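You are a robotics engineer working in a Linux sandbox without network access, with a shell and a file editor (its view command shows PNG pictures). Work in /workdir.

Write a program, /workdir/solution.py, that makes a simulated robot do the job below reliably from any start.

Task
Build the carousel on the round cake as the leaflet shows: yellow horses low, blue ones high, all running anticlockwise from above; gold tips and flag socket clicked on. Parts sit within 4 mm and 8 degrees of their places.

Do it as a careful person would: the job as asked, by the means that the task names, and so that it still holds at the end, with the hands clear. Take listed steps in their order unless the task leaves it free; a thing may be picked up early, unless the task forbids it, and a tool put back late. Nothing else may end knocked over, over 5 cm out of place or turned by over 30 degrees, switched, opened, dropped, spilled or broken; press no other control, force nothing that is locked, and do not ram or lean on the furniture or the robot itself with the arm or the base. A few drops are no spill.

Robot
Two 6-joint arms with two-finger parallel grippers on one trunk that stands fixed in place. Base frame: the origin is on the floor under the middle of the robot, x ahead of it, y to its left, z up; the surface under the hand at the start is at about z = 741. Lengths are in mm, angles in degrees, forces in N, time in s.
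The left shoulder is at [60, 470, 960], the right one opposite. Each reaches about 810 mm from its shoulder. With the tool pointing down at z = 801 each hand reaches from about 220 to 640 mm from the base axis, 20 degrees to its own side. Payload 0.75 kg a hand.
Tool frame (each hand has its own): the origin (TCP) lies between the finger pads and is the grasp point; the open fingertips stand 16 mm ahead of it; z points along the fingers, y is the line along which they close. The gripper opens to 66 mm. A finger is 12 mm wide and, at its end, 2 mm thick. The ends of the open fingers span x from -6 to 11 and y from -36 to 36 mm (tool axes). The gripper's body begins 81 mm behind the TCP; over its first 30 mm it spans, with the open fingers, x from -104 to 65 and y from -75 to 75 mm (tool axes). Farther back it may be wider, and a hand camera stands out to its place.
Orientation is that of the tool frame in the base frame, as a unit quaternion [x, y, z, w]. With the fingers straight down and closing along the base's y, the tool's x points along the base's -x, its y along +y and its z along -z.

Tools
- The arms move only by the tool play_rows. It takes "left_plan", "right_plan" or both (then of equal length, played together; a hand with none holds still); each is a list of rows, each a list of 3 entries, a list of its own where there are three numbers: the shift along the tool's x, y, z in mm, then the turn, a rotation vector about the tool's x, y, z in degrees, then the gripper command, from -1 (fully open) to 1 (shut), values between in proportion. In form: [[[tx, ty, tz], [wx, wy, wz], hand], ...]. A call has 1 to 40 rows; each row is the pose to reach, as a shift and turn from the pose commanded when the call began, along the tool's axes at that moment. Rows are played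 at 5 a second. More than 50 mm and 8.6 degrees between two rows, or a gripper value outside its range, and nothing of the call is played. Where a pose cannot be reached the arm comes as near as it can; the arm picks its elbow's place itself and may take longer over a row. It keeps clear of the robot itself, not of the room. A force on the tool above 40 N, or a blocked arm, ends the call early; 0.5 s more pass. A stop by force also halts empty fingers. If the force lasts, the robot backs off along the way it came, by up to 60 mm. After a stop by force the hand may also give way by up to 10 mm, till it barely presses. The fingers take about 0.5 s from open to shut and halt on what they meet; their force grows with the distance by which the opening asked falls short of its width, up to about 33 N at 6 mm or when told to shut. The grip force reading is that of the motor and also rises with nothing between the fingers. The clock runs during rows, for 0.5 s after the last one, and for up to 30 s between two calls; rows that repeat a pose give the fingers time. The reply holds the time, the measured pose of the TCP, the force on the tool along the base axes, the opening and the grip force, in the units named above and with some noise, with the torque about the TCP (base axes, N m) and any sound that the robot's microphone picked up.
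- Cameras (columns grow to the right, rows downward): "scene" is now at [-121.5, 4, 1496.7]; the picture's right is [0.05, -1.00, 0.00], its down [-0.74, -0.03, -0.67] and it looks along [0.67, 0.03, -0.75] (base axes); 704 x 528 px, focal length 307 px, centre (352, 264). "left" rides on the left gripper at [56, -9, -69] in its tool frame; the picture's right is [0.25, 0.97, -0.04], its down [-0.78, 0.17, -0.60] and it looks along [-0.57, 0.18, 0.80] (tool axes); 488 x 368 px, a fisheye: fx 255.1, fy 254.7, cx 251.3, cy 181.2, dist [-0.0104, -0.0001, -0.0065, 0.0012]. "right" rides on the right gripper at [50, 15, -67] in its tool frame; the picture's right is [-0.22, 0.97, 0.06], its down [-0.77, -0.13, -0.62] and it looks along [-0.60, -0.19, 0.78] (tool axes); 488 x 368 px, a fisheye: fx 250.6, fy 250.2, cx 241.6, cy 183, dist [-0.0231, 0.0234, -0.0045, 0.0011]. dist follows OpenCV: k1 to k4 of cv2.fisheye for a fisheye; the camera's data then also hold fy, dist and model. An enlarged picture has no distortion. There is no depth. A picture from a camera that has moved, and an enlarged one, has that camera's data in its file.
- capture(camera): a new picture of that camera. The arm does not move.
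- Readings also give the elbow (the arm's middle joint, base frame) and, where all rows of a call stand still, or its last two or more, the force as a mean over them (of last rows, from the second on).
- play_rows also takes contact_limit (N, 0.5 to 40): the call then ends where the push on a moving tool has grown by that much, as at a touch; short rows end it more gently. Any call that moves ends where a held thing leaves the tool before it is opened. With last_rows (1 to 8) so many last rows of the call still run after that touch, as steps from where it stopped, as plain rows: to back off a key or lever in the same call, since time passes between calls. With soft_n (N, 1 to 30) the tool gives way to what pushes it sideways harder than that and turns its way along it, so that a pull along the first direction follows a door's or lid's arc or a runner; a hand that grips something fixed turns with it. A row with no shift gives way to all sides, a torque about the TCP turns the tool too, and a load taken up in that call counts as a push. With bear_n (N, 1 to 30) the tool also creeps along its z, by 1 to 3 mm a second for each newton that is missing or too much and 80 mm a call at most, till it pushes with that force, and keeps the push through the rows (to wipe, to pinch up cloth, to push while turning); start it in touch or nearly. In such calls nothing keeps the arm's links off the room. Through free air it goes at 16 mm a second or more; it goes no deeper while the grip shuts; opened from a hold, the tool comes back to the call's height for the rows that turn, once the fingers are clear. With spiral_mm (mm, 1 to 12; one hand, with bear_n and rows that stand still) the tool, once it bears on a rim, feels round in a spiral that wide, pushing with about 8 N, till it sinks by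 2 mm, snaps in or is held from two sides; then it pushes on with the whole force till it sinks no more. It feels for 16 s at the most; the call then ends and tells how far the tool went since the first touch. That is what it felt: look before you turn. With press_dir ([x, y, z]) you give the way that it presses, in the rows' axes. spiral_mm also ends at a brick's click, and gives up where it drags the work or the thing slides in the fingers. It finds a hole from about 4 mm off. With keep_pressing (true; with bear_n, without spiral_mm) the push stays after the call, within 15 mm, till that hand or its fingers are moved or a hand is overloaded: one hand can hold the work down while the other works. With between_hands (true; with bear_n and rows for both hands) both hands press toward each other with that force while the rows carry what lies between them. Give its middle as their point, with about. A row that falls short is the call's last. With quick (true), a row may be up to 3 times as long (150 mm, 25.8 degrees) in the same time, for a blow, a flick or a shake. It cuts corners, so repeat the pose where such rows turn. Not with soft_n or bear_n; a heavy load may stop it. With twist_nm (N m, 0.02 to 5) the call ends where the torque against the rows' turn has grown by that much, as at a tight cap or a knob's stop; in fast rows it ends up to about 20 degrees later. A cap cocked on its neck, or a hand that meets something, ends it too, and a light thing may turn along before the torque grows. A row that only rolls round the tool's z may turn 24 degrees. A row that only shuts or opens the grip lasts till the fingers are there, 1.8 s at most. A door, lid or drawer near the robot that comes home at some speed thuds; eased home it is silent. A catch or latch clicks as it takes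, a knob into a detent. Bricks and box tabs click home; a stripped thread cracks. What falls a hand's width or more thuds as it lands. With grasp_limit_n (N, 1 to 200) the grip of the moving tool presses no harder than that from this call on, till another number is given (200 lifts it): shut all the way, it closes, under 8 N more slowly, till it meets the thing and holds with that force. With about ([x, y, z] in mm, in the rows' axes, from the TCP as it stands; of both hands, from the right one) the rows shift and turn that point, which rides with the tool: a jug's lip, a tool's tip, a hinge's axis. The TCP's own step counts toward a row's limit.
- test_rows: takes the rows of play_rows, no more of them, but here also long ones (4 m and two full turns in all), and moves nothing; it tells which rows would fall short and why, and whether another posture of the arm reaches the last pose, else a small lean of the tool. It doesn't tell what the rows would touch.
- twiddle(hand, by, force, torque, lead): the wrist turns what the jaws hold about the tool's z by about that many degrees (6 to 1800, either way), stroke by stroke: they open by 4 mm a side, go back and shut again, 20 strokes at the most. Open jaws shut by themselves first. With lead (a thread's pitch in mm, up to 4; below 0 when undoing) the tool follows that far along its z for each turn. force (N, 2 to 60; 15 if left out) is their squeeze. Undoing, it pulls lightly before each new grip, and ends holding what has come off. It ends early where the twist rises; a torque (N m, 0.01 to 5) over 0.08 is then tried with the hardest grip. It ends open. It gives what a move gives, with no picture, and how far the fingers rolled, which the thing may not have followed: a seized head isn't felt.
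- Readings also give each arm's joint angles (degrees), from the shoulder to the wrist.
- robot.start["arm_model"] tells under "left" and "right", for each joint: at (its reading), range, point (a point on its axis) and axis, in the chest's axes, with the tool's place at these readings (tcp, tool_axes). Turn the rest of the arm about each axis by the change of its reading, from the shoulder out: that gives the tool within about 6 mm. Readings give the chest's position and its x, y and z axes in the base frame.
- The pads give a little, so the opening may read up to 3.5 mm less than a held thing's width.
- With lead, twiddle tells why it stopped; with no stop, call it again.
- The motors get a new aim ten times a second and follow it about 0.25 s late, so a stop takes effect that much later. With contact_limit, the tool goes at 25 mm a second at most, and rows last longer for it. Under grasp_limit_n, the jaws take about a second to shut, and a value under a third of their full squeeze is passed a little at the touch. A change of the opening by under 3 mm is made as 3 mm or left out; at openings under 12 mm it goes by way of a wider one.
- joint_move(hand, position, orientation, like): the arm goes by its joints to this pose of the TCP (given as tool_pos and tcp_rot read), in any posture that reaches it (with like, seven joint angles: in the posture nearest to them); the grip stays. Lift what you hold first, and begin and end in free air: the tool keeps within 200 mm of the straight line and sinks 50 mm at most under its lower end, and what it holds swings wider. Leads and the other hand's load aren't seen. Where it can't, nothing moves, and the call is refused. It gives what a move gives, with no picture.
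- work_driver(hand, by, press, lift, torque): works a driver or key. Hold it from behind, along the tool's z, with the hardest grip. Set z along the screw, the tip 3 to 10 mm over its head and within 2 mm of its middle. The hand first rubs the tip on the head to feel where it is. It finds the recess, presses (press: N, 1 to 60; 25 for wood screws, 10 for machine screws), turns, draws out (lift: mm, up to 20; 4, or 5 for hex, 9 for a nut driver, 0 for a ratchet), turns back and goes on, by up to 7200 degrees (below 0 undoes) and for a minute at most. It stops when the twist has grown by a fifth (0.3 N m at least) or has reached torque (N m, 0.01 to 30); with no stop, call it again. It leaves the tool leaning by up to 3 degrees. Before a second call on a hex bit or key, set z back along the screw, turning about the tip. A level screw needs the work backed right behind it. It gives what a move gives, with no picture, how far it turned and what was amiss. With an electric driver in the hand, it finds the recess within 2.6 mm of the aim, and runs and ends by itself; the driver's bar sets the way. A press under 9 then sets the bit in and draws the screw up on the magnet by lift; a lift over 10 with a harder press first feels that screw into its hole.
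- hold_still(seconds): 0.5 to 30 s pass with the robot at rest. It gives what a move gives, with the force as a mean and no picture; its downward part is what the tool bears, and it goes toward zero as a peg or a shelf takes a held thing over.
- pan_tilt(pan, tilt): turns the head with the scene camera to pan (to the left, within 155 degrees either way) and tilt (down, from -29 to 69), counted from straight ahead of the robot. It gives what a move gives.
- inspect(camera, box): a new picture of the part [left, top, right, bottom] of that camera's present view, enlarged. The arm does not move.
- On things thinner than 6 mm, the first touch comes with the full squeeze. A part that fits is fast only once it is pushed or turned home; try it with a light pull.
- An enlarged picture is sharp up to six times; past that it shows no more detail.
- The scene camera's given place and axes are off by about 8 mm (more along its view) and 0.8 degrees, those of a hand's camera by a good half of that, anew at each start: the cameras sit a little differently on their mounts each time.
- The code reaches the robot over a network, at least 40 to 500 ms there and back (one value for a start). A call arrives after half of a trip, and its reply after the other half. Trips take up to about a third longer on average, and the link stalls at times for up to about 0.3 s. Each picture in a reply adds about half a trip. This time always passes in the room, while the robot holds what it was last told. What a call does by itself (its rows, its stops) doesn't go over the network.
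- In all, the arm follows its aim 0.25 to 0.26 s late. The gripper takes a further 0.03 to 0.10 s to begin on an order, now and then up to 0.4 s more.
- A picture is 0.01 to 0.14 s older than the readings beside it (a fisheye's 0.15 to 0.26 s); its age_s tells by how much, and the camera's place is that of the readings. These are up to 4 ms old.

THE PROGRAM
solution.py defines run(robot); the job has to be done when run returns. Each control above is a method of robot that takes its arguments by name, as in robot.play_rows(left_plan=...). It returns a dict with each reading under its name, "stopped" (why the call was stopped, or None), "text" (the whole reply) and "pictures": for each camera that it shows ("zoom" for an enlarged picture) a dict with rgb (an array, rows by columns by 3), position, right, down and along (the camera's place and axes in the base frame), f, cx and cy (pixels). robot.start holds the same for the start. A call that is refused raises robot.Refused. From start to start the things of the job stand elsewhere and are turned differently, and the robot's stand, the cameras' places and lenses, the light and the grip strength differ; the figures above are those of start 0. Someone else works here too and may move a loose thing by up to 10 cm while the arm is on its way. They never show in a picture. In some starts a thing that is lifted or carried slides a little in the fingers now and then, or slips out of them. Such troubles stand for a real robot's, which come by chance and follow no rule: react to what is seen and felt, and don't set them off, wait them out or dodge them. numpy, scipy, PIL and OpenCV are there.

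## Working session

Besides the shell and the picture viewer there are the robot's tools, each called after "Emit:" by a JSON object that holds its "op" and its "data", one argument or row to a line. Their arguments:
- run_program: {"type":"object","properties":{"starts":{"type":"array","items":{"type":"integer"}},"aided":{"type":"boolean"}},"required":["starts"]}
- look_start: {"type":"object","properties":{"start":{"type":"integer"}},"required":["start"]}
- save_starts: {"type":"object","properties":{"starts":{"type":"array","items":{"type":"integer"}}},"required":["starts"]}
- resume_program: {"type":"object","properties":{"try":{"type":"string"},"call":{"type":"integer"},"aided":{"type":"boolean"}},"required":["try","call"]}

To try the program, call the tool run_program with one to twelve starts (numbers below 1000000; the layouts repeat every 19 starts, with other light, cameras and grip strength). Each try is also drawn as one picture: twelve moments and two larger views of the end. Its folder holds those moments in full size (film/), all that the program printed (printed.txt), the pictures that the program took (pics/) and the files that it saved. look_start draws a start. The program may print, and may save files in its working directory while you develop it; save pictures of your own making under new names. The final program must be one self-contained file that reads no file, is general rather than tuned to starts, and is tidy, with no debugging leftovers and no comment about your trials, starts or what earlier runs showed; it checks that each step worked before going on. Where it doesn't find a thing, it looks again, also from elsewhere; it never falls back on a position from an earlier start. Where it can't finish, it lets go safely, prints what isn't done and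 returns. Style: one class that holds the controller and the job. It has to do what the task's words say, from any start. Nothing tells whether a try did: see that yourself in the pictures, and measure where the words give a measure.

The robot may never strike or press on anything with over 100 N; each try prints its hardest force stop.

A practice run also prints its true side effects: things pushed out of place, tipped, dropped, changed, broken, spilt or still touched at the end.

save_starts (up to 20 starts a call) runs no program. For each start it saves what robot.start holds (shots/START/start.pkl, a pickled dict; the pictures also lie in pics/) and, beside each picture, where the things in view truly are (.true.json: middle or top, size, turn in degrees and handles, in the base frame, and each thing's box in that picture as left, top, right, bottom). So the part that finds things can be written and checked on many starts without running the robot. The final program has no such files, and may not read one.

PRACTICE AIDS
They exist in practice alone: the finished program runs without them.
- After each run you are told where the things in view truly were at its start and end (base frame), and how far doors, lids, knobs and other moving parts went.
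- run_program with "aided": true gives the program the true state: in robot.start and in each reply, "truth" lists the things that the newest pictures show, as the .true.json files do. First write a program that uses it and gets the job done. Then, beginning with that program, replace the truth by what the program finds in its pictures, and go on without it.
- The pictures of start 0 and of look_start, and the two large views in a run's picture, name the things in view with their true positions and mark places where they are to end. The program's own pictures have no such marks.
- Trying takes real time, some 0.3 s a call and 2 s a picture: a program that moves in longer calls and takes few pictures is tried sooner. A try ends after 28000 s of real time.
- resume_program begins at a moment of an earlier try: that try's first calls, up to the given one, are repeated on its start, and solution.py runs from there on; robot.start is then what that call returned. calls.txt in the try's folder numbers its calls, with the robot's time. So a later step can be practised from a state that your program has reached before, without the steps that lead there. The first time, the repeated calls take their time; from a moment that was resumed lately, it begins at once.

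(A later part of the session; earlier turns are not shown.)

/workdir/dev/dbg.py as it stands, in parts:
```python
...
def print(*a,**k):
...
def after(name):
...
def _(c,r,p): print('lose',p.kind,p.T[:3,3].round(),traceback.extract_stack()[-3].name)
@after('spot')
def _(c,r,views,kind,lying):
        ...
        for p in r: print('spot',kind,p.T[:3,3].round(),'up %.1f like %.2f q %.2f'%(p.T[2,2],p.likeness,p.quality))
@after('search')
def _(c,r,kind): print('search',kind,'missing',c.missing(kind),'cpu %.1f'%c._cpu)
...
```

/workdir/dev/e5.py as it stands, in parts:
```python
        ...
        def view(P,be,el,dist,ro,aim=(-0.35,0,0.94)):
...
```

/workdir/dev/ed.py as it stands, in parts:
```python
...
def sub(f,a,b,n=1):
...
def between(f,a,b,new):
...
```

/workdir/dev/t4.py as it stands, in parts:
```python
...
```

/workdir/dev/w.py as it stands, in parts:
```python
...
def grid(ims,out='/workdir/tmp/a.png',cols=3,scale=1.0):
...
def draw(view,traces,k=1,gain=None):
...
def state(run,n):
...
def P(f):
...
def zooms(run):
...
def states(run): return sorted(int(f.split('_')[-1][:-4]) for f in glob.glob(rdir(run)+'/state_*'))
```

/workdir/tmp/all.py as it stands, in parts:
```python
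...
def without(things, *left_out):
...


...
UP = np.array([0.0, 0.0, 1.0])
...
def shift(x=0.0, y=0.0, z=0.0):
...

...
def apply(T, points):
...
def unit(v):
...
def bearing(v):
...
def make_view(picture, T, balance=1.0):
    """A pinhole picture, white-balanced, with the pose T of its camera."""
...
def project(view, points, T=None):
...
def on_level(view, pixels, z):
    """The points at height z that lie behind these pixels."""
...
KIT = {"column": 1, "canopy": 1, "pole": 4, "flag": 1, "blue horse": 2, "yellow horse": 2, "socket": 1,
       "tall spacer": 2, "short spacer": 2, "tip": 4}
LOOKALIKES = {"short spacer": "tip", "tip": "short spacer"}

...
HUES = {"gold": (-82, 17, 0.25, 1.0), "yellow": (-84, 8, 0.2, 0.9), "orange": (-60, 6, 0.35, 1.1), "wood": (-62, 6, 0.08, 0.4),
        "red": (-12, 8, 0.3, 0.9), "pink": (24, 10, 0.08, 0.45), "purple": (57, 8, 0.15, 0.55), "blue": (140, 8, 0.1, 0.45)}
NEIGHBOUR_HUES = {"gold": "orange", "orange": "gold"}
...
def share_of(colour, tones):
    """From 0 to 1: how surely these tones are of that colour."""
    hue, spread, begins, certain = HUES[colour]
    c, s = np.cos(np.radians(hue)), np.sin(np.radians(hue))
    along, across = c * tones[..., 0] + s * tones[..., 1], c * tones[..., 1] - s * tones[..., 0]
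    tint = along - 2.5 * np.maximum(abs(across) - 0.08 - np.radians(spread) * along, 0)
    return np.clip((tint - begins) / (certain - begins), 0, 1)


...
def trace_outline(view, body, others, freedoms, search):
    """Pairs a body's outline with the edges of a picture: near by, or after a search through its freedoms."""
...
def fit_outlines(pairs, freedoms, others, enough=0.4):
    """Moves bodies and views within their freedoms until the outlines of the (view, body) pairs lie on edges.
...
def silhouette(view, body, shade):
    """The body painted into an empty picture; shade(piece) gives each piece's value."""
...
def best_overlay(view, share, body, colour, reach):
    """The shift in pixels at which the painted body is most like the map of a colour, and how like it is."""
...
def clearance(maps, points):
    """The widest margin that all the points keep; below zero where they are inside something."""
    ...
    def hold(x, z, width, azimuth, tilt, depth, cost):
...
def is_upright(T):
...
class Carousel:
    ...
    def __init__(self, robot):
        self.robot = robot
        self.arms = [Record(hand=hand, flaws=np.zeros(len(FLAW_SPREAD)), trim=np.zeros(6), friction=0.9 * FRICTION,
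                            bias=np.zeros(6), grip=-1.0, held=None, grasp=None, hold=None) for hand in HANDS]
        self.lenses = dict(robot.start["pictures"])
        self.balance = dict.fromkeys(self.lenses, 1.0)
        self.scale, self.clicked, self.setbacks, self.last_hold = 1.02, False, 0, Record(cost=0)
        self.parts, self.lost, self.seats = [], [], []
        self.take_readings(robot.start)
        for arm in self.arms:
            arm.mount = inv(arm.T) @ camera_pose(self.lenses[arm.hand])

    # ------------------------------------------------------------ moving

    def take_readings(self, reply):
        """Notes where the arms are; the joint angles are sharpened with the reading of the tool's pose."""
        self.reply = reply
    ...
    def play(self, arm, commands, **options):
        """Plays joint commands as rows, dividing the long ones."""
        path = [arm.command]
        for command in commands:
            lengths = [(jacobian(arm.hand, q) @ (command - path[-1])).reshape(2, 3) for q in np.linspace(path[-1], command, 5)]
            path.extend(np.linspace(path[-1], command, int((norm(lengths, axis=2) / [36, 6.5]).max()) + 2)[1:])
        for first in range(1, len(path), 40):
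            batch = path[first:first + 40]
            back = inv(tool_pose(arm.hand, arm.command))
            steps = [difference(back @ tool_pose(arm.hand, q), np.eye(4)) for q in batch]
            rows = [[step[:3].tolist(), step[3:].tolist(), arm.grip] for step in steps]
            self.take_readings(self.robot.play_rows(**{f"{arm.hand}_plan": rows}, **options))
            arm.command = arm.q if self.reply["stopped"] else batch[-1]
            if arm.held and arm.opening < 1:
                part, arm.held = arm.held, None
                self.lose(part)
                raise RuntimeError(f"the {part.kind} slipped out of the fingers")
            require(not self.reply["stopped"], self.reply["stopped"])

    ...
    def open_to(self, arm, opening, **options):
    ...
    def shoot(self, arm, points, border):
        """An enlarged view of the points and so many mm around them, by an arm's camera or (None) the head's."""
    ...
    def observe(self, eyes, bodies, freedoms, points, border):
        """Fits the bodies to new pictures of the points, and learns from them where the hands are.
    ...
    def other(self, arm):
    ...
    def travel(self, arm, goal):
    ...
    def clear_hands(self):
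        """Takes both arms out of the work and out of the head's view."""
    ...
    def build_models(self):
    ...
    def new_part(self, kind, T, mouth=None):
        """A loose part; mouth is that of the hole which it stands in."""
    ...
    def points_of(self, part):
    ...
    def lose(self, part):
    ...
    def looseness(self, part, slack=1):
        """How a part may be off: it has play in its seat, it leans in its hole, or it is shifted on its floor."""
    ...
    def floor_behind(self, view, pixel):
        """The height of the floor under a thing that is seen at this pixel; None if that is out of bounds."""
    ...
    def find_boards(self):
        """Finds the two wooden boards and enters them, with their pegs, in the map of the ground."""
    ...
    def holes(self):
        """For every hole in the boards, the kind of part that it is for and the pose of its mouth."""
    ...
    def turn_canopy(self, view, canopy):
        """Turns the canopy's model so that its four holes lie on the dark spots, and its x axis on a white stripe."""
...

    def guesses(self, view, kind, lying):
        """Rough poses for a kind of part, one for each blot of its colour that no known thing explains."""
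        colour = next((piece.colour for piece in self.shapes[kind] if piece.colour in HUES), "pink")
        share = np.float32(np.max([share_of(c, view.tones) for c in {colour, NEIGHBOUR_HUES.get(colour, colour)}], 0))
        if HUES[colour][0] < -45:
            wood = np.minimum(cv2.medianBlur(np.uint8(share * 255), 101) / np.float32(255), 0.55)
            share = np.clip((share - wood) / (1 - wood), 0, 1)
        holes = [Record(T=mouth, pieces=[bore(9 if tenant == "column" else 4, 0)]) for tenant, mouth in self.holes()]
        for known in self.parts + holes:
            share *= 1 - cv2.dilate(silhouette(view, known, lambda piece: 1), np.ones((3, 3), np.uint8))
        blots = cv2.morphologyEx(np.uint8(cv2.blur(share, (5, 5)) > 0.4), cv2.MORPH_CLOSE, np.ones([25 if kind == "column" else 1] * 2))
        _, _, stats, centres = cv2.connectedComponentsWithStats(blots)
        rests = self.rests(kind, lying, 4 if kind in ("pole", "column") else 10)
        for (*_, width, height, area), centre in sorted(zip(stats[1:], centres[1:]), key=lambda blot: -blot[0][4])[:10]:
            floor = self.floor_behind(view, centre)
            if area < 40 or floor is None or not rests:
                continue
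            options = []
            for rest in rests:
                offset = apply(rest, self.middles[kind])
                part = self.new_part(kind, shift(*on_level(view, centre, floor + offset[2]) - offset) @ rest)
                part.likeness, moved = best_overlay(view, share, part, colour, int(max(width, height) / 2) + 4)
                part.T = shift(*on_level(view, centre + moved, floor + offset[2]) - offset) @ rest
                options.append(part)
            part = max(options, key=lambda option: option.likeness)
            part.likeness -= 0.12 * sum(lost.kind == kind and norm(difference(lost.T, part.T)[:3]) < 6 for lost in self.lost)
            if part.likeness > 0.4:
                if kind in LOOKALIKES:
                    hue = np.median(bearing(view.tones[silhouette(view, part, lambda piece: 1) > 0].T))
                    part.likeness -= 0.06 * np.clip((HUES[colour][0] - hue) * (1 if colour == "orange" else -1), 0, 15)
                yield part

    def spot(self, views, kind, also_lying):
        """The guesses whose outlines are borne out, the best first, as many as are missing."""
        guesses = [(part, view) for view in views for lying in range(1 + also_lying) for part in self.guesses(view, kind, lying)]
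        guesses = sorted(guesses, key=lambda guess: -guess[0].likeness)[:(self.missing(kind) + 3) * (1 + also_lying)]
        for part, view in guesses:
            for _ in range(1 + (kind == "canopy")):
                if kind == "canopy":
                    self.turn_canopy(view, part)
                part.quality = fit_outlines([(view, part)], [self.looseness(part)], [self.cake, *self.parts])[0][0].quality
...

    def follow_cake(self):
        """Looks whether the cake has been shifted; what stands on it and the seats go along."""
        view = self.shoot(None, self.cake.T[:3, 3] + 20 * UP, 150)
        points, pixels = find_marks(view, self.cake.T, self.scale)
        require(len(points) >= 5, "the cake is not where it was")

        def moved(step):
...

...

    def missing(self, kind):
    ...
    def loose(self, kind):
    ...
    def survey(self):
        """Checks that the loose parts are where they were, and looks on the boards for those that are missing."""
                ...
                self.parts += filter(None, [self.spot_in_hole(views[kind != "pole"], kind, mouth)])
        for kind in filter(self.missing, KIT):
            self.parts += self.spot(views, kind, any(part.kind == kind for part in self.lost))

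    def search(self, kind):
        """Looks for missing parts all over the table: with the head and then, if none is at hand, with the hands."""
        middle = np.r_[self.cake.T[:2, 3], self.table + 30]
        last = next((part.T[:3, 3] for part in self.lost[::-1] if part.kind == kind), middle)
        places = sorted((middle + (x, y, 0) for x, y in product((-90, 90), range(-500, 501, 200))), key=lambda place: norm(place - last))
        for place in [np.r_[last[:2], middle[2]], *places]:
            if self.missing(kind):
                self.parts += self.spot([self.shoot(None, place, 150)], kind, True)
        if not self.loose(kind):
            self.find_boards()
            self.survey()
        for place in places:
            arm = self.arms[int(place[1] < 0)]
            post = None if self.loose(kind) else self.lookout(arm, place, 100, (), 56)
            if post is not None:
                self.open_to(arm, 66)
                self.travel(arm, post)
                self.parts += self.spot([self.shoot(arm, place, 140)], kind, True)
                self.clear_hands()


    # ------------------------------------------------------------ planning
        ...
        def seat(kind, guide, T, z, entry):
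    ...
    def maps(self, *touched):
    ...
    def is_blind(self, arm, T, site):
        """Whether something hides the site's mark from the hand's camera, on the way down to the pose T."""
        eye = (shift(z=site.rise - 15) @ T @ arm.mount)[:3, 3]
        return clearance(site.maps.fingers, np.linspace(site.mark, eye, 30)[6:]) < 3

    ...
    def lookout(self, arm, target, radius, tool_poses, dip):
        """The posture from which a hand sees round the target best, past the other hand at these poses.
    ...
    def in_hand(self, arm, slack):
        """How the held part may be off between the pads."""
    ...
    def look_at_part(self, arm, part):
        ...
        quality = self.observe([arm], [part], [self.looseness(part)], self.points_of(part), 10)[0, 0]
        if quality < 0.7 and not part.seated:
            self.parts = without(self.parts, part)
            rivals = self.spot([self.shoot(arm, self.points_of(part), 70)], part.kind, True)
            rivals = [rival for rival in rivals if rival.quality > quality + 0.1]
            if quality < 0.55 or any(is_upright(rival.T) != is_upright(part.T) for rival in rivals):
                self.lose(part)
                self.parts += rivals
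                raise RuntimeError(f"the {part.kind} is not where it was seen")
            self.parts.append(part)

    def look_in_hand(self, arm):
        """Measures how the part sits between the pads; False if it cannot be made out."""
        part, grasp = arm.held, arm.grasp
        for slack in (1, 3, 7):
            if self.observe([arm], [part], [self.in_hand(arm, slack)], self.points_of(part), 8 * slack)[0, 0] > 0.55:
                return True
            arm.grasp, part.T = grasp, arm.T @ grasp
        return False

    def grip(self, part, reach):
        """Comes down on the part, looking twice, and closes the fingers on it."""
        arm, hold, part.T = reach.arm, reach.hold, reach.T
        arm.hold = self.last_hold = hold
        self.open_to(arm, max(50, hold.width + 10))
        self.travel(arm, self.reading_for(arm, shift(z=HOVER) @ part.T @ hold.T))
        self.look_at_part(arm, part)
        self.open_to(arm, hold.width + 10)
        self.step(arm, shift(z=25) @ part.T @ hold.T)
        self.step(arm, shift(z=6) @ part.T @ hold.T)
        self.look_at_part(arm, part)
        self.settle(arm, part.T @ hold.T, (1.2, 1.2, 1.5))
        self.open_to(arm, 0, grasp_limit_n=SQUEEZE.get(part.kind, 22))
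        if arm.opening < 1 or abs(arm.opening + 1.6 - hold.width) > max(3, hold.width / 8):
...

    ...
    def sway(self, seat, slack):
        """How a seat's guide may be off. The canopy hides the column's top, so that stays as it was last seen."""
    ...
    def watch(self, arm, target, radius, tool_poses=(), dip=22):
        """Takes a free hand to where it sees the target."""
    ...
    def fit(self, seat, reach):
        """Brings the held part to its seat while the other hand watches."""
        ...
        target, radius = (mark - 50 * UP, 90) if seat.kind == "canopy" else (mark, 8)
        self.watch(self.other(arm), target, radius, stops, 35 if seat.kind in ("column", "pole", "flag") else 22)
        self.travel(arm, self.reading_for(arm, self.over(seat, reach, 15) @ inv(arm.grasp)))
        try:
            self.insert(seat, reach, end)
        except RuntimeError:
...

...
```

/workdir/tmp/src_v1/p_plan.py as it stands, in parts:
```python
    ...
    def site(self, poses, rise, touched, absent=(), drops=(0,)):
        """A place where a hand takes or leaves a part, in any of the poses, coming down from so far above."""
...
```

```bash
cd /workdir/dev; cat ed.py; cat > /tmp/e1.py <<'E'
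from ed import *
sub('d','''    return np.clip((tint - begins)''','''    if colour == "pink":  # Glaring light bleaches it.
        tint = tint * np.interp(tones[..., 2], (5.35, 5.52), (1, 3))
    return np.clip((tint - begins)''')
# survey
between('o','    def guesses(self','    def follow_cake','''    def guesses(self, view, kind, lying):
        """Rough poses for a kind of part, one for each blot of its colour that no known part explains."""
        colour = next((piece.colour for piece in self.shapes[kind] if piece.colour in HUES), "pink")
        share = np.float32(np.max([share_of(c, view.tones) for c in {colour, NEIGHBOUR_HUES.get(colour, colour)}], 0))
        if HUES[colour][0] < -45:
            wood = np.minimum(cv2.medianBlur(np.uint8(share * 255), 101) / np.float32(255), 0.55)
            share = np.clip((share - wood) / (1 - wood), 0, 1)
        for known in self.parts:
            share *= 1 - cv2.dilate(silhouette(view, known, lambda piece: 1), np.ones((3, 3), np.uint8))
        if kind == "column":
            stripe_gap = 16 * view.f / norm(view.T[:3, 3] - on_level(view, view.centre, self.table))
            share = cv2.morphologyEx(share, cv2.MORPH_CLOSE, np.ones([int(stripe_gap) | 1] * 2))
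        _, _, stats, centres = cv2.connectedComponentsWithStats(np.uint8(cv2.blur(share, (5, 5)) > 0.4))
        rests = self.rests(kind, lying, 4 if kind in ("pole", "column") else 10)
        for (*_, width, height, area), centre in sorted(zip(stats[1:], centres[1:]), key=lambda blot: -blot[0][4])[:10]:
            floor = self.floor_behind(view, centre)
            if area < 40 or floor is None or not rests:
                continue
            options = []
            for rest in rests:
                offset = apply(rest, self.middles[kind])
                part = self.new_part(kind, shift(*on_level(view, centre, floor + offset[2]) - offset) @ rest)
                part.likeness, moved = best_overlay(view, share, part, colour, int(max(width, height) / 2) + 4)
                part.T = shift(*on_level(view, centre + moved, floor + offset[2]) - offset) @ rest
                options.append(part)
            options = sorted((part for part in options if part.likeness > 0.4), key=lambda part: -part.likeness)
            # The colour does not always tell which way round a part lies.
            yield from options[:1] + [part for part in options if part.T[:3, 2] @ options[0].T[:3, 2] < -0.9][:1]

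    def doubts(self, part):
        """How often a part was looked for in vain at this place; an empty hole in the wood may deceive too."""
        in_vain = sum(lost.kind == part.kind and norm(self.middle(lost) - self.middle(part)) < 6 for lost in self.lost)
        return in_vain + any(norm((mouth - part.T)[:2, 3]) < 9 for _, mouth in self.holes())

    def spot(self, view, kind, also_lying):
        """The guesses whose outlines are borne out, each with its merit."""
        guesses = [part for lying in range(1 + also_lying) for part in self.guesses(view, kind, lying)]
        for part in guesses:
            part.merit = part.likeness + 0.05 * is_upright(part.T) - 0.12 * self.doubts(part)
            if kind in LOOKALIKES:
                hue = np.median(bearing(view.tones[silhouette(view, part, lambda piece: 1) > 0].T))
                part.merit -= 0.06 * np.clip((HUES[part.pieces[0].colour][0] - hue) * (-1 if kind == "tip" else 1), 0, 15)
        guesses = sorted(guesses, key=lambda part: -part.merit)[:(self.missing(kind) + 3) * (1 + also_lying)]
        for part in guesses:
            for _ in range(1 + (kind == "canopy")):
                if kind == "canopy":
                    self.turn_canopy(view, part)
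                part.quality = fit_outlines([(view, part)], [self.looseness(part)], [self.cake, *self.parts])[0][0].quality
            part.merit += part.quality / 2
        return [part for part in guesses if part.quality > 0.55]

    def adopt(self, candidates, most_doubts):
        """Takes the best candidates for the parts that are missing."""
        for part in sorted(candidates, key=lambda candidate: -candidate.merit):
            is_new = all(norm(self.middle(part) - self.middle(known)) > 10 for known in self.parts)
            if is_new and self.missing(part.kind) and self.doubts(part) <= most_doubts:
                self.parts.append(part)

''')
sub('o','''            self.parts += self.spot(views, kind, any(part.kind == kind for part in self.lost))
''','''            if all(part.kind != kind for part in self.lost):
                self.adopt([part for view in views for part in self.spot(view, kind, False)], 0)
''')
between('o','    def search(self',None,'''    def search(self, kind):
        """Looks for missing parts all over the table: with the head and then, if none is at hand, with the hands."""
        middle = np.r_[self.cake.T[:2, 3], self.table + 30]
        last = next((np.r_[part.T[:2, 3], middle[2]] for part in self.lost[::-1] if part.kind == kind), middle)
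        places = sorted((middle + (x, y, 0) for x, y in product((-90, 90), range(-500, 501, 200))), key=lambda place: norm(place - last))
        candidates = [part for place in [last, *places] for part in self.spot(self.shoot(None, place, 150), kind, True)]
        self.adopt(candidates, 1)
        if not self.loose(kind):
            self.find_boards()
            self.survey()
        for place in places:
            arm = self.arms[int(place[1] < 0)]
            post = None if self.loose(kind) else self.lookout(arm, place, 100, (), 56)
            if post is not None:
                self.open_to(arm, 66)
                self.travel(arm, post)
                self.adopt(self.spot(self.shoot(arm, place, 140), kind, True), 1)
                self.clear_hands()
        if not self.loose(kind):
            self.adopt(candidates, np.inf)
''')
between('q','''        if quality < 0.7 and not part.seated:''','    def grip(self','''        if quality < 0.7 and not part.seated:
            self.parts = without(self.parts, part)
            rivals = self.spot(self.shoot(arm, self.points_of(part), 70), part.kind, True)
            rivals = [rival for rival in rivals if rival.quality > quality + 0.1
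                      and (is_upright(rival.T) != is_upright(part.T) or norm(self.middle(rival) - self.middle(part)) > 4)]
            if quality < 0.5 or rivals:
                self.lose(part)
                self.adopt(rivals, 1)
                raise RuntimeError(f"the {part.kind} is not where it was seen")
            self.parts.append(part)

    def look_in_hand(self, arm):
        """Measures how the part sits between the pads; False if it cannot be made out."""
        part, grasp, fits = arm.held, arm.grasp, [(0.55, arm.grasp)]
        for slack in (1, 3, 8):
            quality = self.observe([arm], [part], [self.in_hand(arm, slack)], self.points_of(part), 8 * slack)[0, 0]
            fits.append((quality - (slack - 1) / 70, arm.grasp))
            arm.grasp, part.T = grasp, arm.T @ grasp
            if quality > 0.8:
                break
        quality, arm.grasp = max(fits, key=lambda fit: fit[0])
        part.T = arm.T @ arm.grasp
        return quality > 0.55

''')
sub('q','''            self.open_to(arm, hold.width + 10)
            raise RuntimeError(f"the fingers did not close on the {part.kind}")
        arm.held, arm.grasp = part, inv(arm.T) @ part.T
''','''            self.open_to(arm, hold.width + 10)
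            if not part.seated:
                self.lose(part)
            raise RuntimeError(f"the fingers did not close on the {part.kind}")
        arm.held, arm.grasp, arm.least_opening = part, inv(arm.T) @ part.T, max(1, arm.opening - 4)
''')
sub('m','''            if arm.held and arm.opening < 1:
                part, arm.held = arm.held, None
                self.lose(part)
''','''            if arm.held and (arm.opening < arm.least_opening or "left the tool" in str(self.reply["stopped"])):
                part, arm.held = arm.held, None
                self.lose(part)
                self.open_to(arm, arm.hold.width + 10)
''')
sub('p','''        """Whether something hides the site's mark from the hand's camera, on the way down to the pose T."""''','''        """Whether the part or something else hides the site's mark from the hand's camera, on the way down to the pose T."""''')
sub('p','''        return clearance(site.maps.fingers, np.linspace''','''        return unit(eye - site.mark)[2] > 0.93 or clearance(site.maps.fingers, np.linspace''')
E
grep -h "STOP" ../runs/0[23]*/notes.txt | cut -d' ' -f4- | sed 's/[0-9]\+/N/g' | sort | uniq -c; grep -h -A3 "^== .* column" ../runs/0{28,31}*/debug.txt | grep -E "==|  p |took" | sed 's/\[[^]]*\] \[[^]]*\] //' | cut -c1-50 | tr '\n' ' '
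```

```text
import os; os.chdir('/workdir/src')
import glob
def _f(f): return glob.glob(f+'_*.py')[0] if len(f)==1 else f
def sub(f,a,b,n=1):
    f=_f(f); s=open(f).read(); assert s.count(a)==1 or (n==0 and a in s),(f,a,s.count(a)); open(f,'w').write(s.replace(a,b))
def between(f,a,b,new):
    f=_f(f); s=open(f).read(); i=s.index(a); j=s.index(b,i+1) if b else len(s); open(f,'w').write(s[:i]+new+s[j:])
      1 stopped in row N (right hand): the held thing left the tool; the commanded pose is now the measured 
      1 stopped in row N (right hand): the held thing left the tool; the commanded pose is now the measured o
== 74 column right cost 1.5 tilt 38 at [ 357. -249   p 77 [0.84]   p 81 [0.87]  took 85 25.0 [ 0.6  0.  -1.4  0.6  1.8 -0.5] [0.8 == 74 column right cost 1.5 tilt 44 at [ 466. -236   p 77 [0.87]   p 82 [0.65]  took 86 26.2 [ 0.7 -0.  -2.  -0.3  0.1  0.5] [0.5 == 80 column right cost 1.5 tilt 44 at [ 430. -228   p 83 [0.93]   p 87 [0.94]  took 91 24.0 [-0.3 -1.4  0.3 -0.4 -0.3  0.5] [0.9 == 74 column right cost 1.5 tilt 44 at [ 430. -176   p 77 [0.86]   p 82 [0.65]  took 86 26.5 [-3.  -0.1  1.   0.9  3.2 -0.4] [0.7 == 74 column right cost 1.5 tilt 44 at [ 451. -164   p 77 [0.97]   p 81 [0.87]  took 86 25.9 [ 0.7 -0.   0.1  0.1  0.7  0.2] [0.8 == 112 column right cost 1.5 tilt 44 at [ 451. -16   p 115 [0.99]   p 119 [0.99]  took 124 26.3 [ 0.5 -0.3  0.2 -0.5  1.8  0.6] [0. == 112 column right cost 1.5 tilt 38 at [ 368. -21   p 115 [0.94]   p 119 [0.95] == 158 column right cost 2.0 tilt 55 at [ 525. -14   p 162 [0.57]   p 167 [0.62] == 177 column right cost 2.2 tilt 50 at [ 529. -14   p 181 [0.6]   p 186 [0.58] == 196 column right cost 2.2 tilt 60 at [ 531. -15   p 200 [0.58]   p 205 [0.64] == 218 column right cost 2.6 tilt 66 at [ 531. -15   p 222 [0.57]   p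 227 [0.64] == 238 column right cost 3.4 tilt 44 at [ 532. -15   p 242 [0.61]   p 247 [0.61] == 261 column right cost 3.4 tilt 60 at [ 532. -15   p 265 [0.56]   p 270 [0.59] == 284 column right cost 4.0 tilt 55 at [ 533. -15   p 288 [0.57]   p 293 [0.59] == 112 column right cost 1.5 tilt 44 at [ 405. -22   p 115 [0.94]   p 119 [0.96]  took 123 26.0 [-0.6  0.1 -0.2 -0.4 -0.1  0. ] [0. == 112 column right cost 1.5 tilt 44 at [ 501. -19   p 115 [1.]   p 119 [0.99]  took 123 25.8 [ 0.3  0.1  1.2 -0.6  0.4  0.9] [0. == 112 column right cost 1.5 tilt 44 at [ 465. -23   p 115 [0.95]   p 119 [0.91]  took 123 26.2 [-0.1  0.1  0.7 -0.1  0.6  0.4] [0. == 112 column right cost 1.5 tilt 44 at [ 430. -23   p 115 [0.9]   p 119 [0.96]  took 123 25.5 [0.3 0.1 0.  0.2 0.5 0.2] [0.9] == 112 column right cost 1.5 tilt 38 at [ 369. -25   p 115 [0.96]   p 119 [0.96]  took 125 25.1 [-0.6  0.1 -0.7 -0.2  0.1 -0. ] [0. == 112 column right cost 1.5 tilt 38 at [ 342. -27   p 115 [0.91]   p 119 [0.92]  took 123 25.2 [-0.7  0.2 -1.  -0.4  0.4  0.9] [0. 
```

```bash
cd /workdir/dev; cp /tmp/e1.py e1.py; python e1.py; cat ev.py | head -30; ls; grep -l "survey\|\.spot" *.py
```

```text
# ev.py tag stride runs... : true and displaced qualities of the logged fits
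from w import *
import multiprocessing as mp, collections
def one(a):
    f,g=a
    k=pickle.load(open(f,'rb')); vs,pairs,fr,ot,kw=refit(k)
    if len(pairs)>8 or not pairs: return []
    tr=fit_outlines(pairs,fr,ot,**kw)[0]; out=[dict(f=f,kind=getattr(t.body,'kind','hole'),v=[v is t.view for v in vs].index(True),n=t.count,q=t.quality,ppm=t.view.f/norm(t.view.T[:3,3]-t.body.T[:3,3]),rel=inv(t.view.T)@t.body.T) for t in tr]
    vs,pairs,fr,ot,kw=refit(k)
    ws=refit(pickle.load(open(g,'rb')))[0]
    for i,v in enumerate(vs): v.rgb=cv2.resize(ws[i%len(ws)].rgb,tuple(map(int,v.size)))
    for o,t in zip(out,fit_outlines(pairs,fr,ot,**kw)[0]): o['false']=t.quality
    return out
if __name__=='__main__':
    fs=[f for r in sys.argv[3:] for f in sorted(glob.glob(rdir(r)+'/fit_*.pkl'))][::int(sys.argv[2])]
    R=sum(mp.Pool(2).map(one,list(zip(fs,np.roll(fs,len(fs)//5)))),[]); pickle.dump(R,open(f'/workdir/tmp/ev_{sys.argv[1]}.pkl','wb'))
    G=collections.defaultdict(list)
    for r in R:
        if r['n']>=25: G[r['kind']].append((r['q'],r['false']))
    for k,g in G.items(): g=np.array(g); print('%-13s %3d'%(k,len(g)),'true',np.percentile(g[:,0],[0,5,20,50]),'false',np.percentile(g[:,1],[50,80,95,100]))
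a1.py
a2.py
c1.py
c2.py
c3.py
c4.py
c5.py
c6.py
c7.py
dbg.py
e1.py
e2.py
e3.py
e4.py
e5.py
ed.py
ev.py
f1.py
f2.py
f3.py
f4.py
f5.py
f6.py
g1.py
g2.py
g3.py
hy.py
js.py
k1.py
k2.py
k3.py
k4.py
k5.py
k6.py
k7.py
k8.py
k9.py
kin0.py
mk.sh
mont.py
p1.py
pl.py
q1.py
q2.py
q3.py
q4.py
q5.py
q6.py
q7.py
q8.py
rep.sh
s1.py
sf.py
sm.py
t1.py
t10.py
t12.py
t2.py
t3.py
t4.py
t5.py
t6.py
t7.py
t8.py
t9.py
trial.py
u.py
v1.py
v2.py
w.py
x1.py
x2.py
x3.py
x4.py
x5.py
x6.py
x7.py
x8.py
x9.py
xa.py
dbg.py
e1.py
k9.py
q7.py
q8.py
t10.py
t12.py
t9.py
x3.py
x4.py
x6.py
```

```bash
cd /workdir/dev; cat t12.py; cat q8.py; cat x9.py
```

```text
from t9 import *
for s in eval(sys.argv[1]):
    c,st=offline(s); t0=time.time(); c.find_boards(); c.list_seats(); c.follow_cake=lambda:0; c.survey()
    for a in c.arms: a.q=PARKED; a.T=tool_pose(a.hand,PARKED)
    o=[str({k:c.missing(k) for k in KIT if c.missing(k)})]
    for seat in c.seats:
        t1=time.time()
        try:
            p,r=c.choose(seat); l=c.best_reach(r.arm,r.hold,c.site_of_seat(seat))
            (l.cost+r.cost>9) and o.append('%s%s%d'%(seat.kind[:2],r.arm.hand[0].upper(),r.hold.tilt)+('[STAGE %.0fs]'%(time.time()-t1) if l.cost==np.inf else 'd%d'%l.drop if l.drop else '')+'c%.0f'%min(l.cost+r.cost,99))
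        except RuntimeError as e:
            o.append(seat.kind+'[FAIL seat %.0f takes %s]'%(c.costs(seat.kind,[c.site_of_seat(seat)]).min(),[(p.T[:2,3].round().tolist(),round(bearing(p.T[:,0])),float(c.costs(p.kind,[c.site_of_part(p)]).min().round())) for p in c.parts if p.kind==seat.kind and not p.seated])); pickle.dump(({k:v for k,v in c.__dict__.items() if k not in('robot','shoot','follow_cake')},seat),open(f'../tmp/fail{s}.pkl','wb')); p=next((p for p in c.parts if p.kind==seat.kind and not p.seated),None)
            if p is None: p=c.new_part(seat.kind,seat.T); c.parts.append(p)
        p.T=seat.T; p.seated=True; seat.part=p
    print(s,'%.0fs'%(time.time()-t0),*o,flush=True)
from t9 import *
rng=np.random.default_rng(1)
for s in eval(sys.argv[1]):
    c,st=offline(s); c.find_boards(); c.list_seats(); c.survey(); o=[]; seen=set()
    for a in c.arms: a.q=PARKED; a.T=tool_pose(a.hand,PARKED)
    for seat in c.seats:
        p=c.loose(seat.kind)[0]
        if seat.kind not in seen and seat.kind!='canopy':
            seen.add(seat.kind); keep=c.parts; c.parts=without(c.parts,*c.loose(seat.kind)[1:]); t0=time.time(); r=seat.kind+':'
            for spot in c.free_spots(p)[:4]:
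                R=c.rests(seat.kind,True,10); R=R[rng.integers(len(R))]; p.T=shift(*spot-apply(R,c.middles[p.kind])*[1,1,0])@R; p.mouth=None
                try: _,x=c.choose(seat); l=c.best_reach(x.arm,x.hold,c.site_of_seat(seat)); r+=' %s%d%s'%(x.arm.hand[0],x.hold.tilt,'S' if l.cost==np.inf else 'd%d'%l.drop)
                except RuntimeError: r+=' X%d'%(c.costs(p.kind,[c.site_of_part(p)]).min()<np.inf)
            o.append(r+' %.0fs'%(time.time()-t0)); c.parts=keep
        p.T=seat.T; p.seated=True; seat.part=p
    print(s,' | '.join(o))
def experiment(c):
    c.clicked=False; restore(c,'024_start27',347); Spy.log=1
    go(c,c.seats[13:])
```

```bash
cd /workdir/dev; cat t9.py; cat > k10.py <<'E'
# replays the first survey and the searches of logged runs from their head zooms
from w import *
def head_views(run,c,n0,n1):
    Z=zooms(run); return [make_view(P(Z[z]),c.scene_camera,c.balance['scene']) for z in Z if n0<z<=n1 and norm(np.array(P(Z[z])['position'])-c.scene_camera[:3,3])<60]
import collections
M=collections.defaultdict(lambda:([],[]))
for run in sys.argv[1:]:
    n=states(run)[0]; c=state(run,n); c.build_models(); vs=head_views(run,c,n,n+3)[1:3]; it=iter(vs); c.shoot=lambda *a:next(it); t=time.time(); c.survey()
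    print(run,{k:c.missing(k) for k in KIT if c.missing(k)},'%.1f'%(time.time()-t))
    for p in c.parts:
        if hasattr(p,'merit'): M[p.kind][0].append(p.merit)
    for k in KIT:
        M[k][1].extend(p.merit for v in vs for p in c.spot(v,k,True))
for k,(a,b) in M.items(): print(k.ljust(13),'true',np.sort(a)[:6],'false',np.sort(b)[::-1][:6])
E
python k10.py 43 44 45 131 117 105 46 49
```

```text
from t4 import *
def offline(s):
    cake,sc,S,st=D[s]; L=old(s); T=truecam(s)
    class Rb:
        start=L[0][1]
        def capture(self,camera): return L[1][1]
    c=Carousel(Rb()); c.scene_camera=T; c.scale=sc; c.cake=Record(T=shift(z=-2)@cake); c.build_models()
    c.set_balance('scene',Record(view=make_view(pic(L[2][1]),T),cake=c.cake.T))
    c.V={t:make_view(pic(r),T,c.balance['scene']) for t,r,k in L if t in 'LR'}
    c.shoot=lambda arm,p,b: c.V['L' if np.mean(np.reshape(p,(-1,3))[:,1])>0 else 'R']
    return c,st
if __name__=='__main__':
  ims=[]
  for s in eval(sys.argv[1]):
    c,st=offline(s); t0=time.time(); c.find_boards(); c.survey()
    o=[]
    for k in KIT:
        P=[p for p in c.parts if p.kind==k]; tt=[t for t in st['truth'] if k.split()[-1] in t['name'].split()[-1]]; e=[]
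        for p in P:
            m=apply(p.T,(c.skins[k].min(0)+c.skins[k].max(0))/2); d=min([norm(m-t['centre']) for t in tt]) if tt and k!='tip' else 0
            e.append('%d/%d%s'%(getattr(p,'likeness',0)*100,p.quality*100,'!%.0f'%d if d>2.5 else ''))
        o.append(k[:4]+('?' if len(P)<KIT[k] else '')+' '+' '.join(e[-2:] if k=='pole' else e))
    print(s,'%.0fs'%(time.time()-t0),' '.join(o))
    for v in c.V.values(): ims.append(draw(v,[trace_outline(v,p,c.parts,[],False) for p in c.parts+c.boards]))
  if len(ims)<=6: grid(ims,cols=2 if len(ims)<5 else 3,scale=.9)Traceback (most recent call last):
  File "/workdir/dev/k10.py", line 8, in <module>
    n=states(run)[0]; c=state(run,n); c.build_models(); vs=head_views(run,c,n,n+3)[1:3]; it=iter(vs); c.shoot=lambda *a:next(it); t=time.time(); c.survey()
                                                                                                                                                 ~~~~~~~~^^
  File "/workdir/tmp/all.py", line 1286, in survey
    views = [self.shoot(None, apply(board.T, np.r_[board.pieces[0].points, [(110, 0, 130)]]), 20) for board in self.boards]
             ~~~~~~~~~~^^^^^^^^^^^^^^^^^^^^^^^^^^^^^^^^^^^^^^^^^^^^^^^^^^^^^^^^^^^^^^^^^^^^^^^^^^
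  File "/workdir/dev/k10.py", line 8, in <lambda>
    n=states(run)[0]; c=state(run,n); c.build_models(); vs=head_views(run,c,n,n+3)[1:3]; it=iter(vs); c.shoot=lambda *a:next(it); t=time.time(); c.survey()
                                                                                                                        ~~~~^^^^
StopIteration
```

```bash
cd /workdir/dev; sed -i 's/n,n+3)/n,n+9)/' k10.py; python k10.py 43 44 45 131 117 105 46 49
```

```text
43 {} 2.0
44 {} 1.7
45 {} 1.7
131 {} 1.7
117 {} 1.8
105 {} 2.2
46 {} 1.9
49 {'yellow horse': 1} 1.7
canopy        true [1.   1.02 1.05 1.09 1.13 1.14] false []
blue horse    true [1.08 1.15 1.17 1.19 1.19 1.21] false []
yellow horse  true [1.09 1.19 1.2  1.21 1.21 1.25] false [1.2 0.9]
socket        true [1.17 1.24 1.32 1.32 1.32 1.34] false [0.87 0.79]
tall spacer   true [1.29 1.36 1.36 1.37 1.39 1.4 ] false []
short spacer  true [0.95 1.06 1.06 1.09 1.13 1.16] false []
tip           true [0.32 0.32 0.35 0.36 0.39 0.39] false [0.33 0.3  0.28]
column        true [] false []
pole          true [] false []
flag          true [] false []
```

```bash
cd /workdir/dev; cat > k11.py <<'E'
from w import *
def head_views(run,c,n0,n1):
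    Z=zooms(run); return [make_view(P(Z[z]),c.scene_camera,c.balance['scene']) for z in Z if n0<z<=n1 and norm(np.array(P(Z[z])['position'])-c.scene_camera[:3,3])<60]
ims=[]
for run in sys.argv[1:]:
    n=states(run)[0]; c=state(run,n); c.build_models(); vs=head_views(run,c,n,n+9)[1:3]; it=iter(vs); c.shoot=lambda *a:next(it); t=time.time(); c.survey(); o=[]
    for p in c.parts:
        if p.kind in LOOKALIKES:
            v=vs[int(p.T[1,3]<0)]; t=v.tones[silhouette(v,p,lambda piece:1)>0]; h=np.median(bearing(t.T))
            q=c.new_part(LOOKALIKES[p.kind],p.T); q.quality=fit_outlines([(v,q)],[c.looseness(q)],[])[0][0].quality
            o.append('%s h%.0f s%.2f sd%.2f l%.2f q%.2f/%.2f'%(p.kind[0],h,np.median(norm(t[:,:2],axis=1)),t[:,2].std(),p.likeness,p.quality,q.quality))
            x,y=np.int32(project(v,c.middle(p))); ims.append(cv2.resize(v.rgb[y-25:y+25,x-25:x+25],None,fx=2,fy=2))
    print(run,*o[:4],sep=' | ')
grid(ims,cols=12)
E
python k11.py 43 44 45 131 117 105 46 49
```

```text
43 | s h-65 s1.17 sd0.34 l0.84 q0.96/0.97 | s h-67 s1.16 sd0.32 l0.85 q1.00/1.00 | t h-74 s0.88 sd0.21 l0.74 q0.97/0.67 | t h-74 s0.88 sd0.24 l0.74 q1.00/0.62
44 | s h-60 s0.61 sd0.21 l0.61 q0.99/0.98 | s h-60 s0.58 sd0.26 l0.53 q0.96/0.93 | t h-71 s0.82 sd0.37 l0.77 q0.89/0.70 | t h-70 s0.80 sd0.42 l0.73 q0.96/0.77
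45 | s h-50 s0.93 sd0.41 l0.73 q0.99/0.55 | s h-49 s0.89 sd0.39 l0.70 q0.97/0.58 | t h-74 s1.03 sd0.29 l0.75 q0.99/0.79 | t h-73 s1.01 sd0.30 l0.73 q0.99/0.77
131 | s h-60 s0.94 sd0.43 l0.77 q1.00/1.00 | s h-62 s0.99 sd0.42 l0.81 q1.00/1.00 | t h-71 s0.75 sd0.26 l0.69 q1.00/0.75 | t h-70 s0.75 sd0.27 l0.69 q1.00/0.74
117 | s h-47 s0.72 sd0.39 l0.68 q1.00/0.45 | s h-47 s0.71 sd0.40 l0.64 q0.94/0.31 | t h-68 s0.72 sd0.35 l0.72 q1.00/0.64 | t h-67 s0.77 sd0.35 l0.75 q1.00/0.63
105 | s h-56 s1.15 sd0.42 l0.83 q1.00/0.98 | s h-55 s1.10 sd0.44 l0.69 q0.93/0.75 | t h-70 s0.95 sd0.30 l0.78 q0.98/0.69 | t h-69 s0.94 sd0.28 l0.76 q1.00/0.73
46 | s h-55 s0.99 sd0.38 l0.79 q0.98/0.97 | s h-54 s0.96 sd0.39 l0.70 q1.00/0.76 | t h-68 s0.80 sd0.38 l0.77 q0.99/0.67 | t h-68 s0.82 sd0.38 l0.75 q1.00/0.69
49 | s h-48 s0.91 sd0.38 l0.73 q1.00/0.16 | s h-57 s0.56 sd0.26 l0.54 q1.00/0.97 | t h-69 s0.90 sd0.31 l0.78 q0.94/0.79 | t h-68 s0.74 sd0.30 l0.69 q0.98/0.76
```

View /workdir/tmp/a.png

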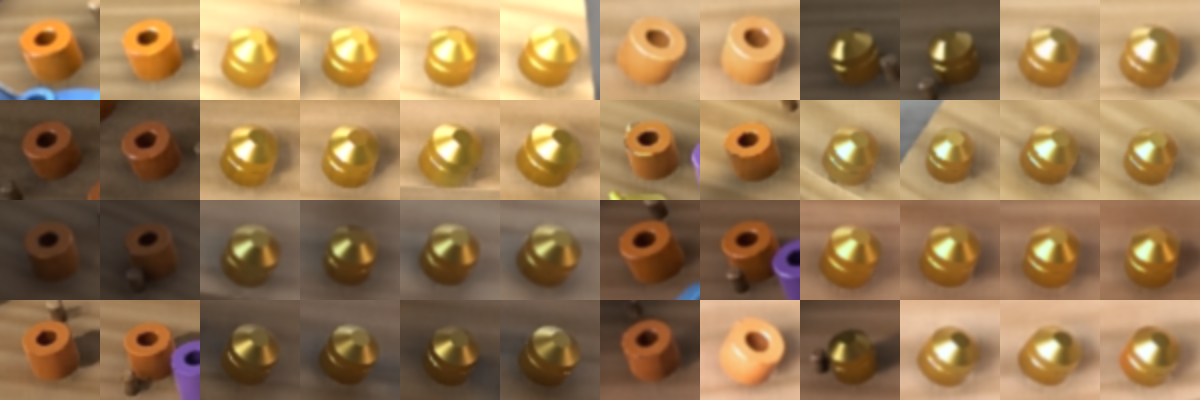

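```bash
cd /workdir/dev; cat > e1.py <<'E'
from ed import *
sub('o','''                part.merit -= 0.06 * np.clip((HUES[part.pieces[0].colour][0] - hue) * (-1 if kind == "tip" else 1), 0, 15)
''','''                part.merit -= np.interp(hue, *LOOKALIKES[kind])
''')
sub('c','''LOOKALIKES = {"short spacer": "tip", "tip": "short spacer"}''','''# These two are much alike from afar; hues, and how much they speak against each.
LOOKALIKES = {"short spacer": ((-75, -64), (0.6, 0)), "tip": ((-67, -56), (0, 0.6))}''')
sub('o','''        for kind in filter(self.missing, KIT):
            if all(part.kind != kind for part in self.lost):
                self.adopt([part for view in views for part in self.spot(view, kind, False)], 0)
''','''        for kind in filter(self.missing, [*KIT, *KIT]):
            strayed = any(part.kind == kind for part in self.lost)
            self.adopt([part for view in views for part in self.spot(view, kind, strayed) if part.merit > 1 or not strayed], 0)
''')
sub('q','''        self.watch(self.other(arm), target, radius, stops, 35 if seat.kind in ("column", "pole", "flag") else 22)
''','''        self.watch(self.other(arm), target, radius, stops, 35 if seat.kind in ("column", "pole", "flag") else 22)
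        if reach.blind:
            self.observe([self.other(arm), None], [seat.guide.part], [self.sway(seat, 1)], mark - 10 * UP, 30)
''')
sub('q','''                    return
                self.clear_hands()
                self.follow_cake()
''','''                    return
                for arm in self.arms:
                    if arm.held:
                        self.look_in_hand(arm)
                self.clear_hands()
                self.follow_cake()
''')
E
python e1.py; python - <<'E'
s=open('/workdir/dev/dbg.py').read()
a=s.index("@after('spot')"); b=s.index("@after('search')")
s=s[:a]+'''@after('adopt')
def _(c,r,cands,most):
    if c.lost:
        for p in sorted(cands,key=lambda p:-p.merit)[:4]: print('spot' if any(p is q for q in c.parts) else '  cand',p.kind,p.T[:3,3].round(),'up %.1f like %.2f q %.2f merit %.2f'%(p.T[2,2],p.likeness,p.quality,p.merit))
'''+s[b:]
open('/workdir/dev/dbg.py','w').write(s)
E
cat > k9.py <<'E'
from w import *
ims=[]
def show(run,n,kind,lying=False,keep=None):
    n0=[s for s in states(run) if s<n][-1]; c=state(run,n0); c.build_models(); Z=zooms(run)
    if not c.parts:
        it=iter([make_view(P(Z[z]),c.scene_camera,c.balance['scene']) for z in Z if n0<z<=n0+9][1:3]); c.shoot=lambda *a:next(it); c.survey()
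    n=min(z for z in Z if z>=n); p=P(Z[n])
    v=make_view(p,c.scene_camera,c.balance['scene']); c.parts=[q for q in c.parts if q.kind!=kind or q.seated]
    t=time.time(); f=c.spot(v,kind,lying); print(run,n,[(g.T[:3,3].round(),g.T[:3,2].round(1),'l%.2f q%.2f m%.2f d%d'%(g.likeness,g.quality,g.merit,c.doubts(g))) for g in f],time.time()-t)
    ims.append(draw(v,[trace_outline(v,g,[],[],False) for g in sorted(f,key=lambda g:-g.merit)[:1]],gain=1 if run==43 else None)); return c,v
if __name__=='__main__':
    for a in sys.argv[1:]: show(*eval(a))
    grid(ims,cols=3,scale=.7)
E
python k10.py 43 44 45 131 117 105 46 49; grep -n -B2 -A8 "lose short" ../runs/031_start44/debug.txt | head -30
```

```text
43 {} 1.8
44 {} 1.6
45 {} 1.6
131 {} 1.6
117 {} 1.7
105 {} 1.8
46 {} 1.5
49 {} 1.6
canopy        true [1.   1.02 1.05 1.09 1.13 1.14] false []
blue horse    true [1.08 1.15 1.17 1.19 1.19 1.21] false []
yellow horse  true [1.09 1.19 1.2  1.2  1.21 1.21] false []
socket        true [1.17 1.24 1.32 1.32 1.32 1.34] false []
tall spacer   true [1.29 1.36 1.36 1.37 1.39 1.4 ] false []
short spacer  true [1.06 1.09 1.15 1.16 1.21 1.21] false []
tip           true [1.17 1.17 1.18 1.19 1.2  1.2 ] false []
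column        true [] false []
pole          true [] false []
flag          true [] false []
70-CHECKPOINT tall spacer 400 735.1
71-== 408 short spacer right cost 1.5 tilt 38 at [ 403. -228.  758.] cpu 6.0
72:lose short spacer [ 403. -228.  758.] look_at_part
73-short spacer: the short spacer is not where it was seen
74- survey 417 {'short spacer': 1} cpu 0.4
75-search short spacer missing 1 cpu 1.5
76-== 430 short spacer right cost 1.6 tilt 44 at [ 433. -406.  758.] cpu 4.6
77-  p 432 [ 432.4 -406.6  757.8] [ 0.2  0.1  0.2  0.1  0.  -0. ] [0.85]
78-  p 436 [ 432.3 -406.7  757.8] [ 0.3  0.1  0.1  0.1  0.  -0. ] [0.92]
79- took 440 15.6 [ 0.2  0.2 -0.8 -0.3  0.8  0.2] [0.79]
80-  j 444 [ 1.5  4.5 18.1] [-1.3 -0.2] [0.8 0.7 1.  1. ] [-0.1  0.2 -0.1  0.2  0.2 -0.2]
```

```bash
cd /workdir/dev; python k9.py "43,729,'canopy'" "117,157,'column',True" "44,417,'short spacer',True"
```

```text
43 729 [(array([ 608., -284.,  770.]), array([0., 0., 1.]), 'l0.63 q0.95 m1.16 d0')] 0.08709025382995605
117 157 [(array([ 556., -146.,  760.]), array([-1. ,  0.1,  0. ]), 'l0.73 q0.99 m1.23 d0'), (array([ 402., -133.,  760.]), array([ 1. , -0.1,  0. ]), 'l0.71 q0.66 m1.04 d0')] 0.5130014419555664
44 417 [(array([ 433., -406.,  758.]), array([0., 0., 1.]), 'l0.62 q0.99 m1.16 d0'), (array([ 433., -406.,  758.]), array([0., 0., 1.]), 'l0.61 q0.99 m1.15 d0'), (array([ 425., -409.,  766.]), array([0.7, 0.7, 0. ]), 'l0.64 q0.81 m1.05 d0'), (array([ 425., -409.,  766.]), array([0.7, 0.7, 0. ]), 'l0.64 q0.84 m1.06 d0'), (array([ 435., -400.,  766.]), array([-0.7, -0.7,  0. ]), 'l0.63 q0.86 m1.06 d0'), (array([ 435., -400.,  766.]), array([-0.7, -0.7,  0. ]), 'l0.63 q0.84 m1.05 d0'), (array([ 455., -229.,  766.]), array([ 0.5, -0.8,  0. ]), 'l0.43 q0.73 m0.80 d0'), (array([ 462., -241.,  766.]),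 array([-0.4,  0.9,  0. ]), 'l0.48 q0.60 m0.66 d1')] 0.35980916023254395
```

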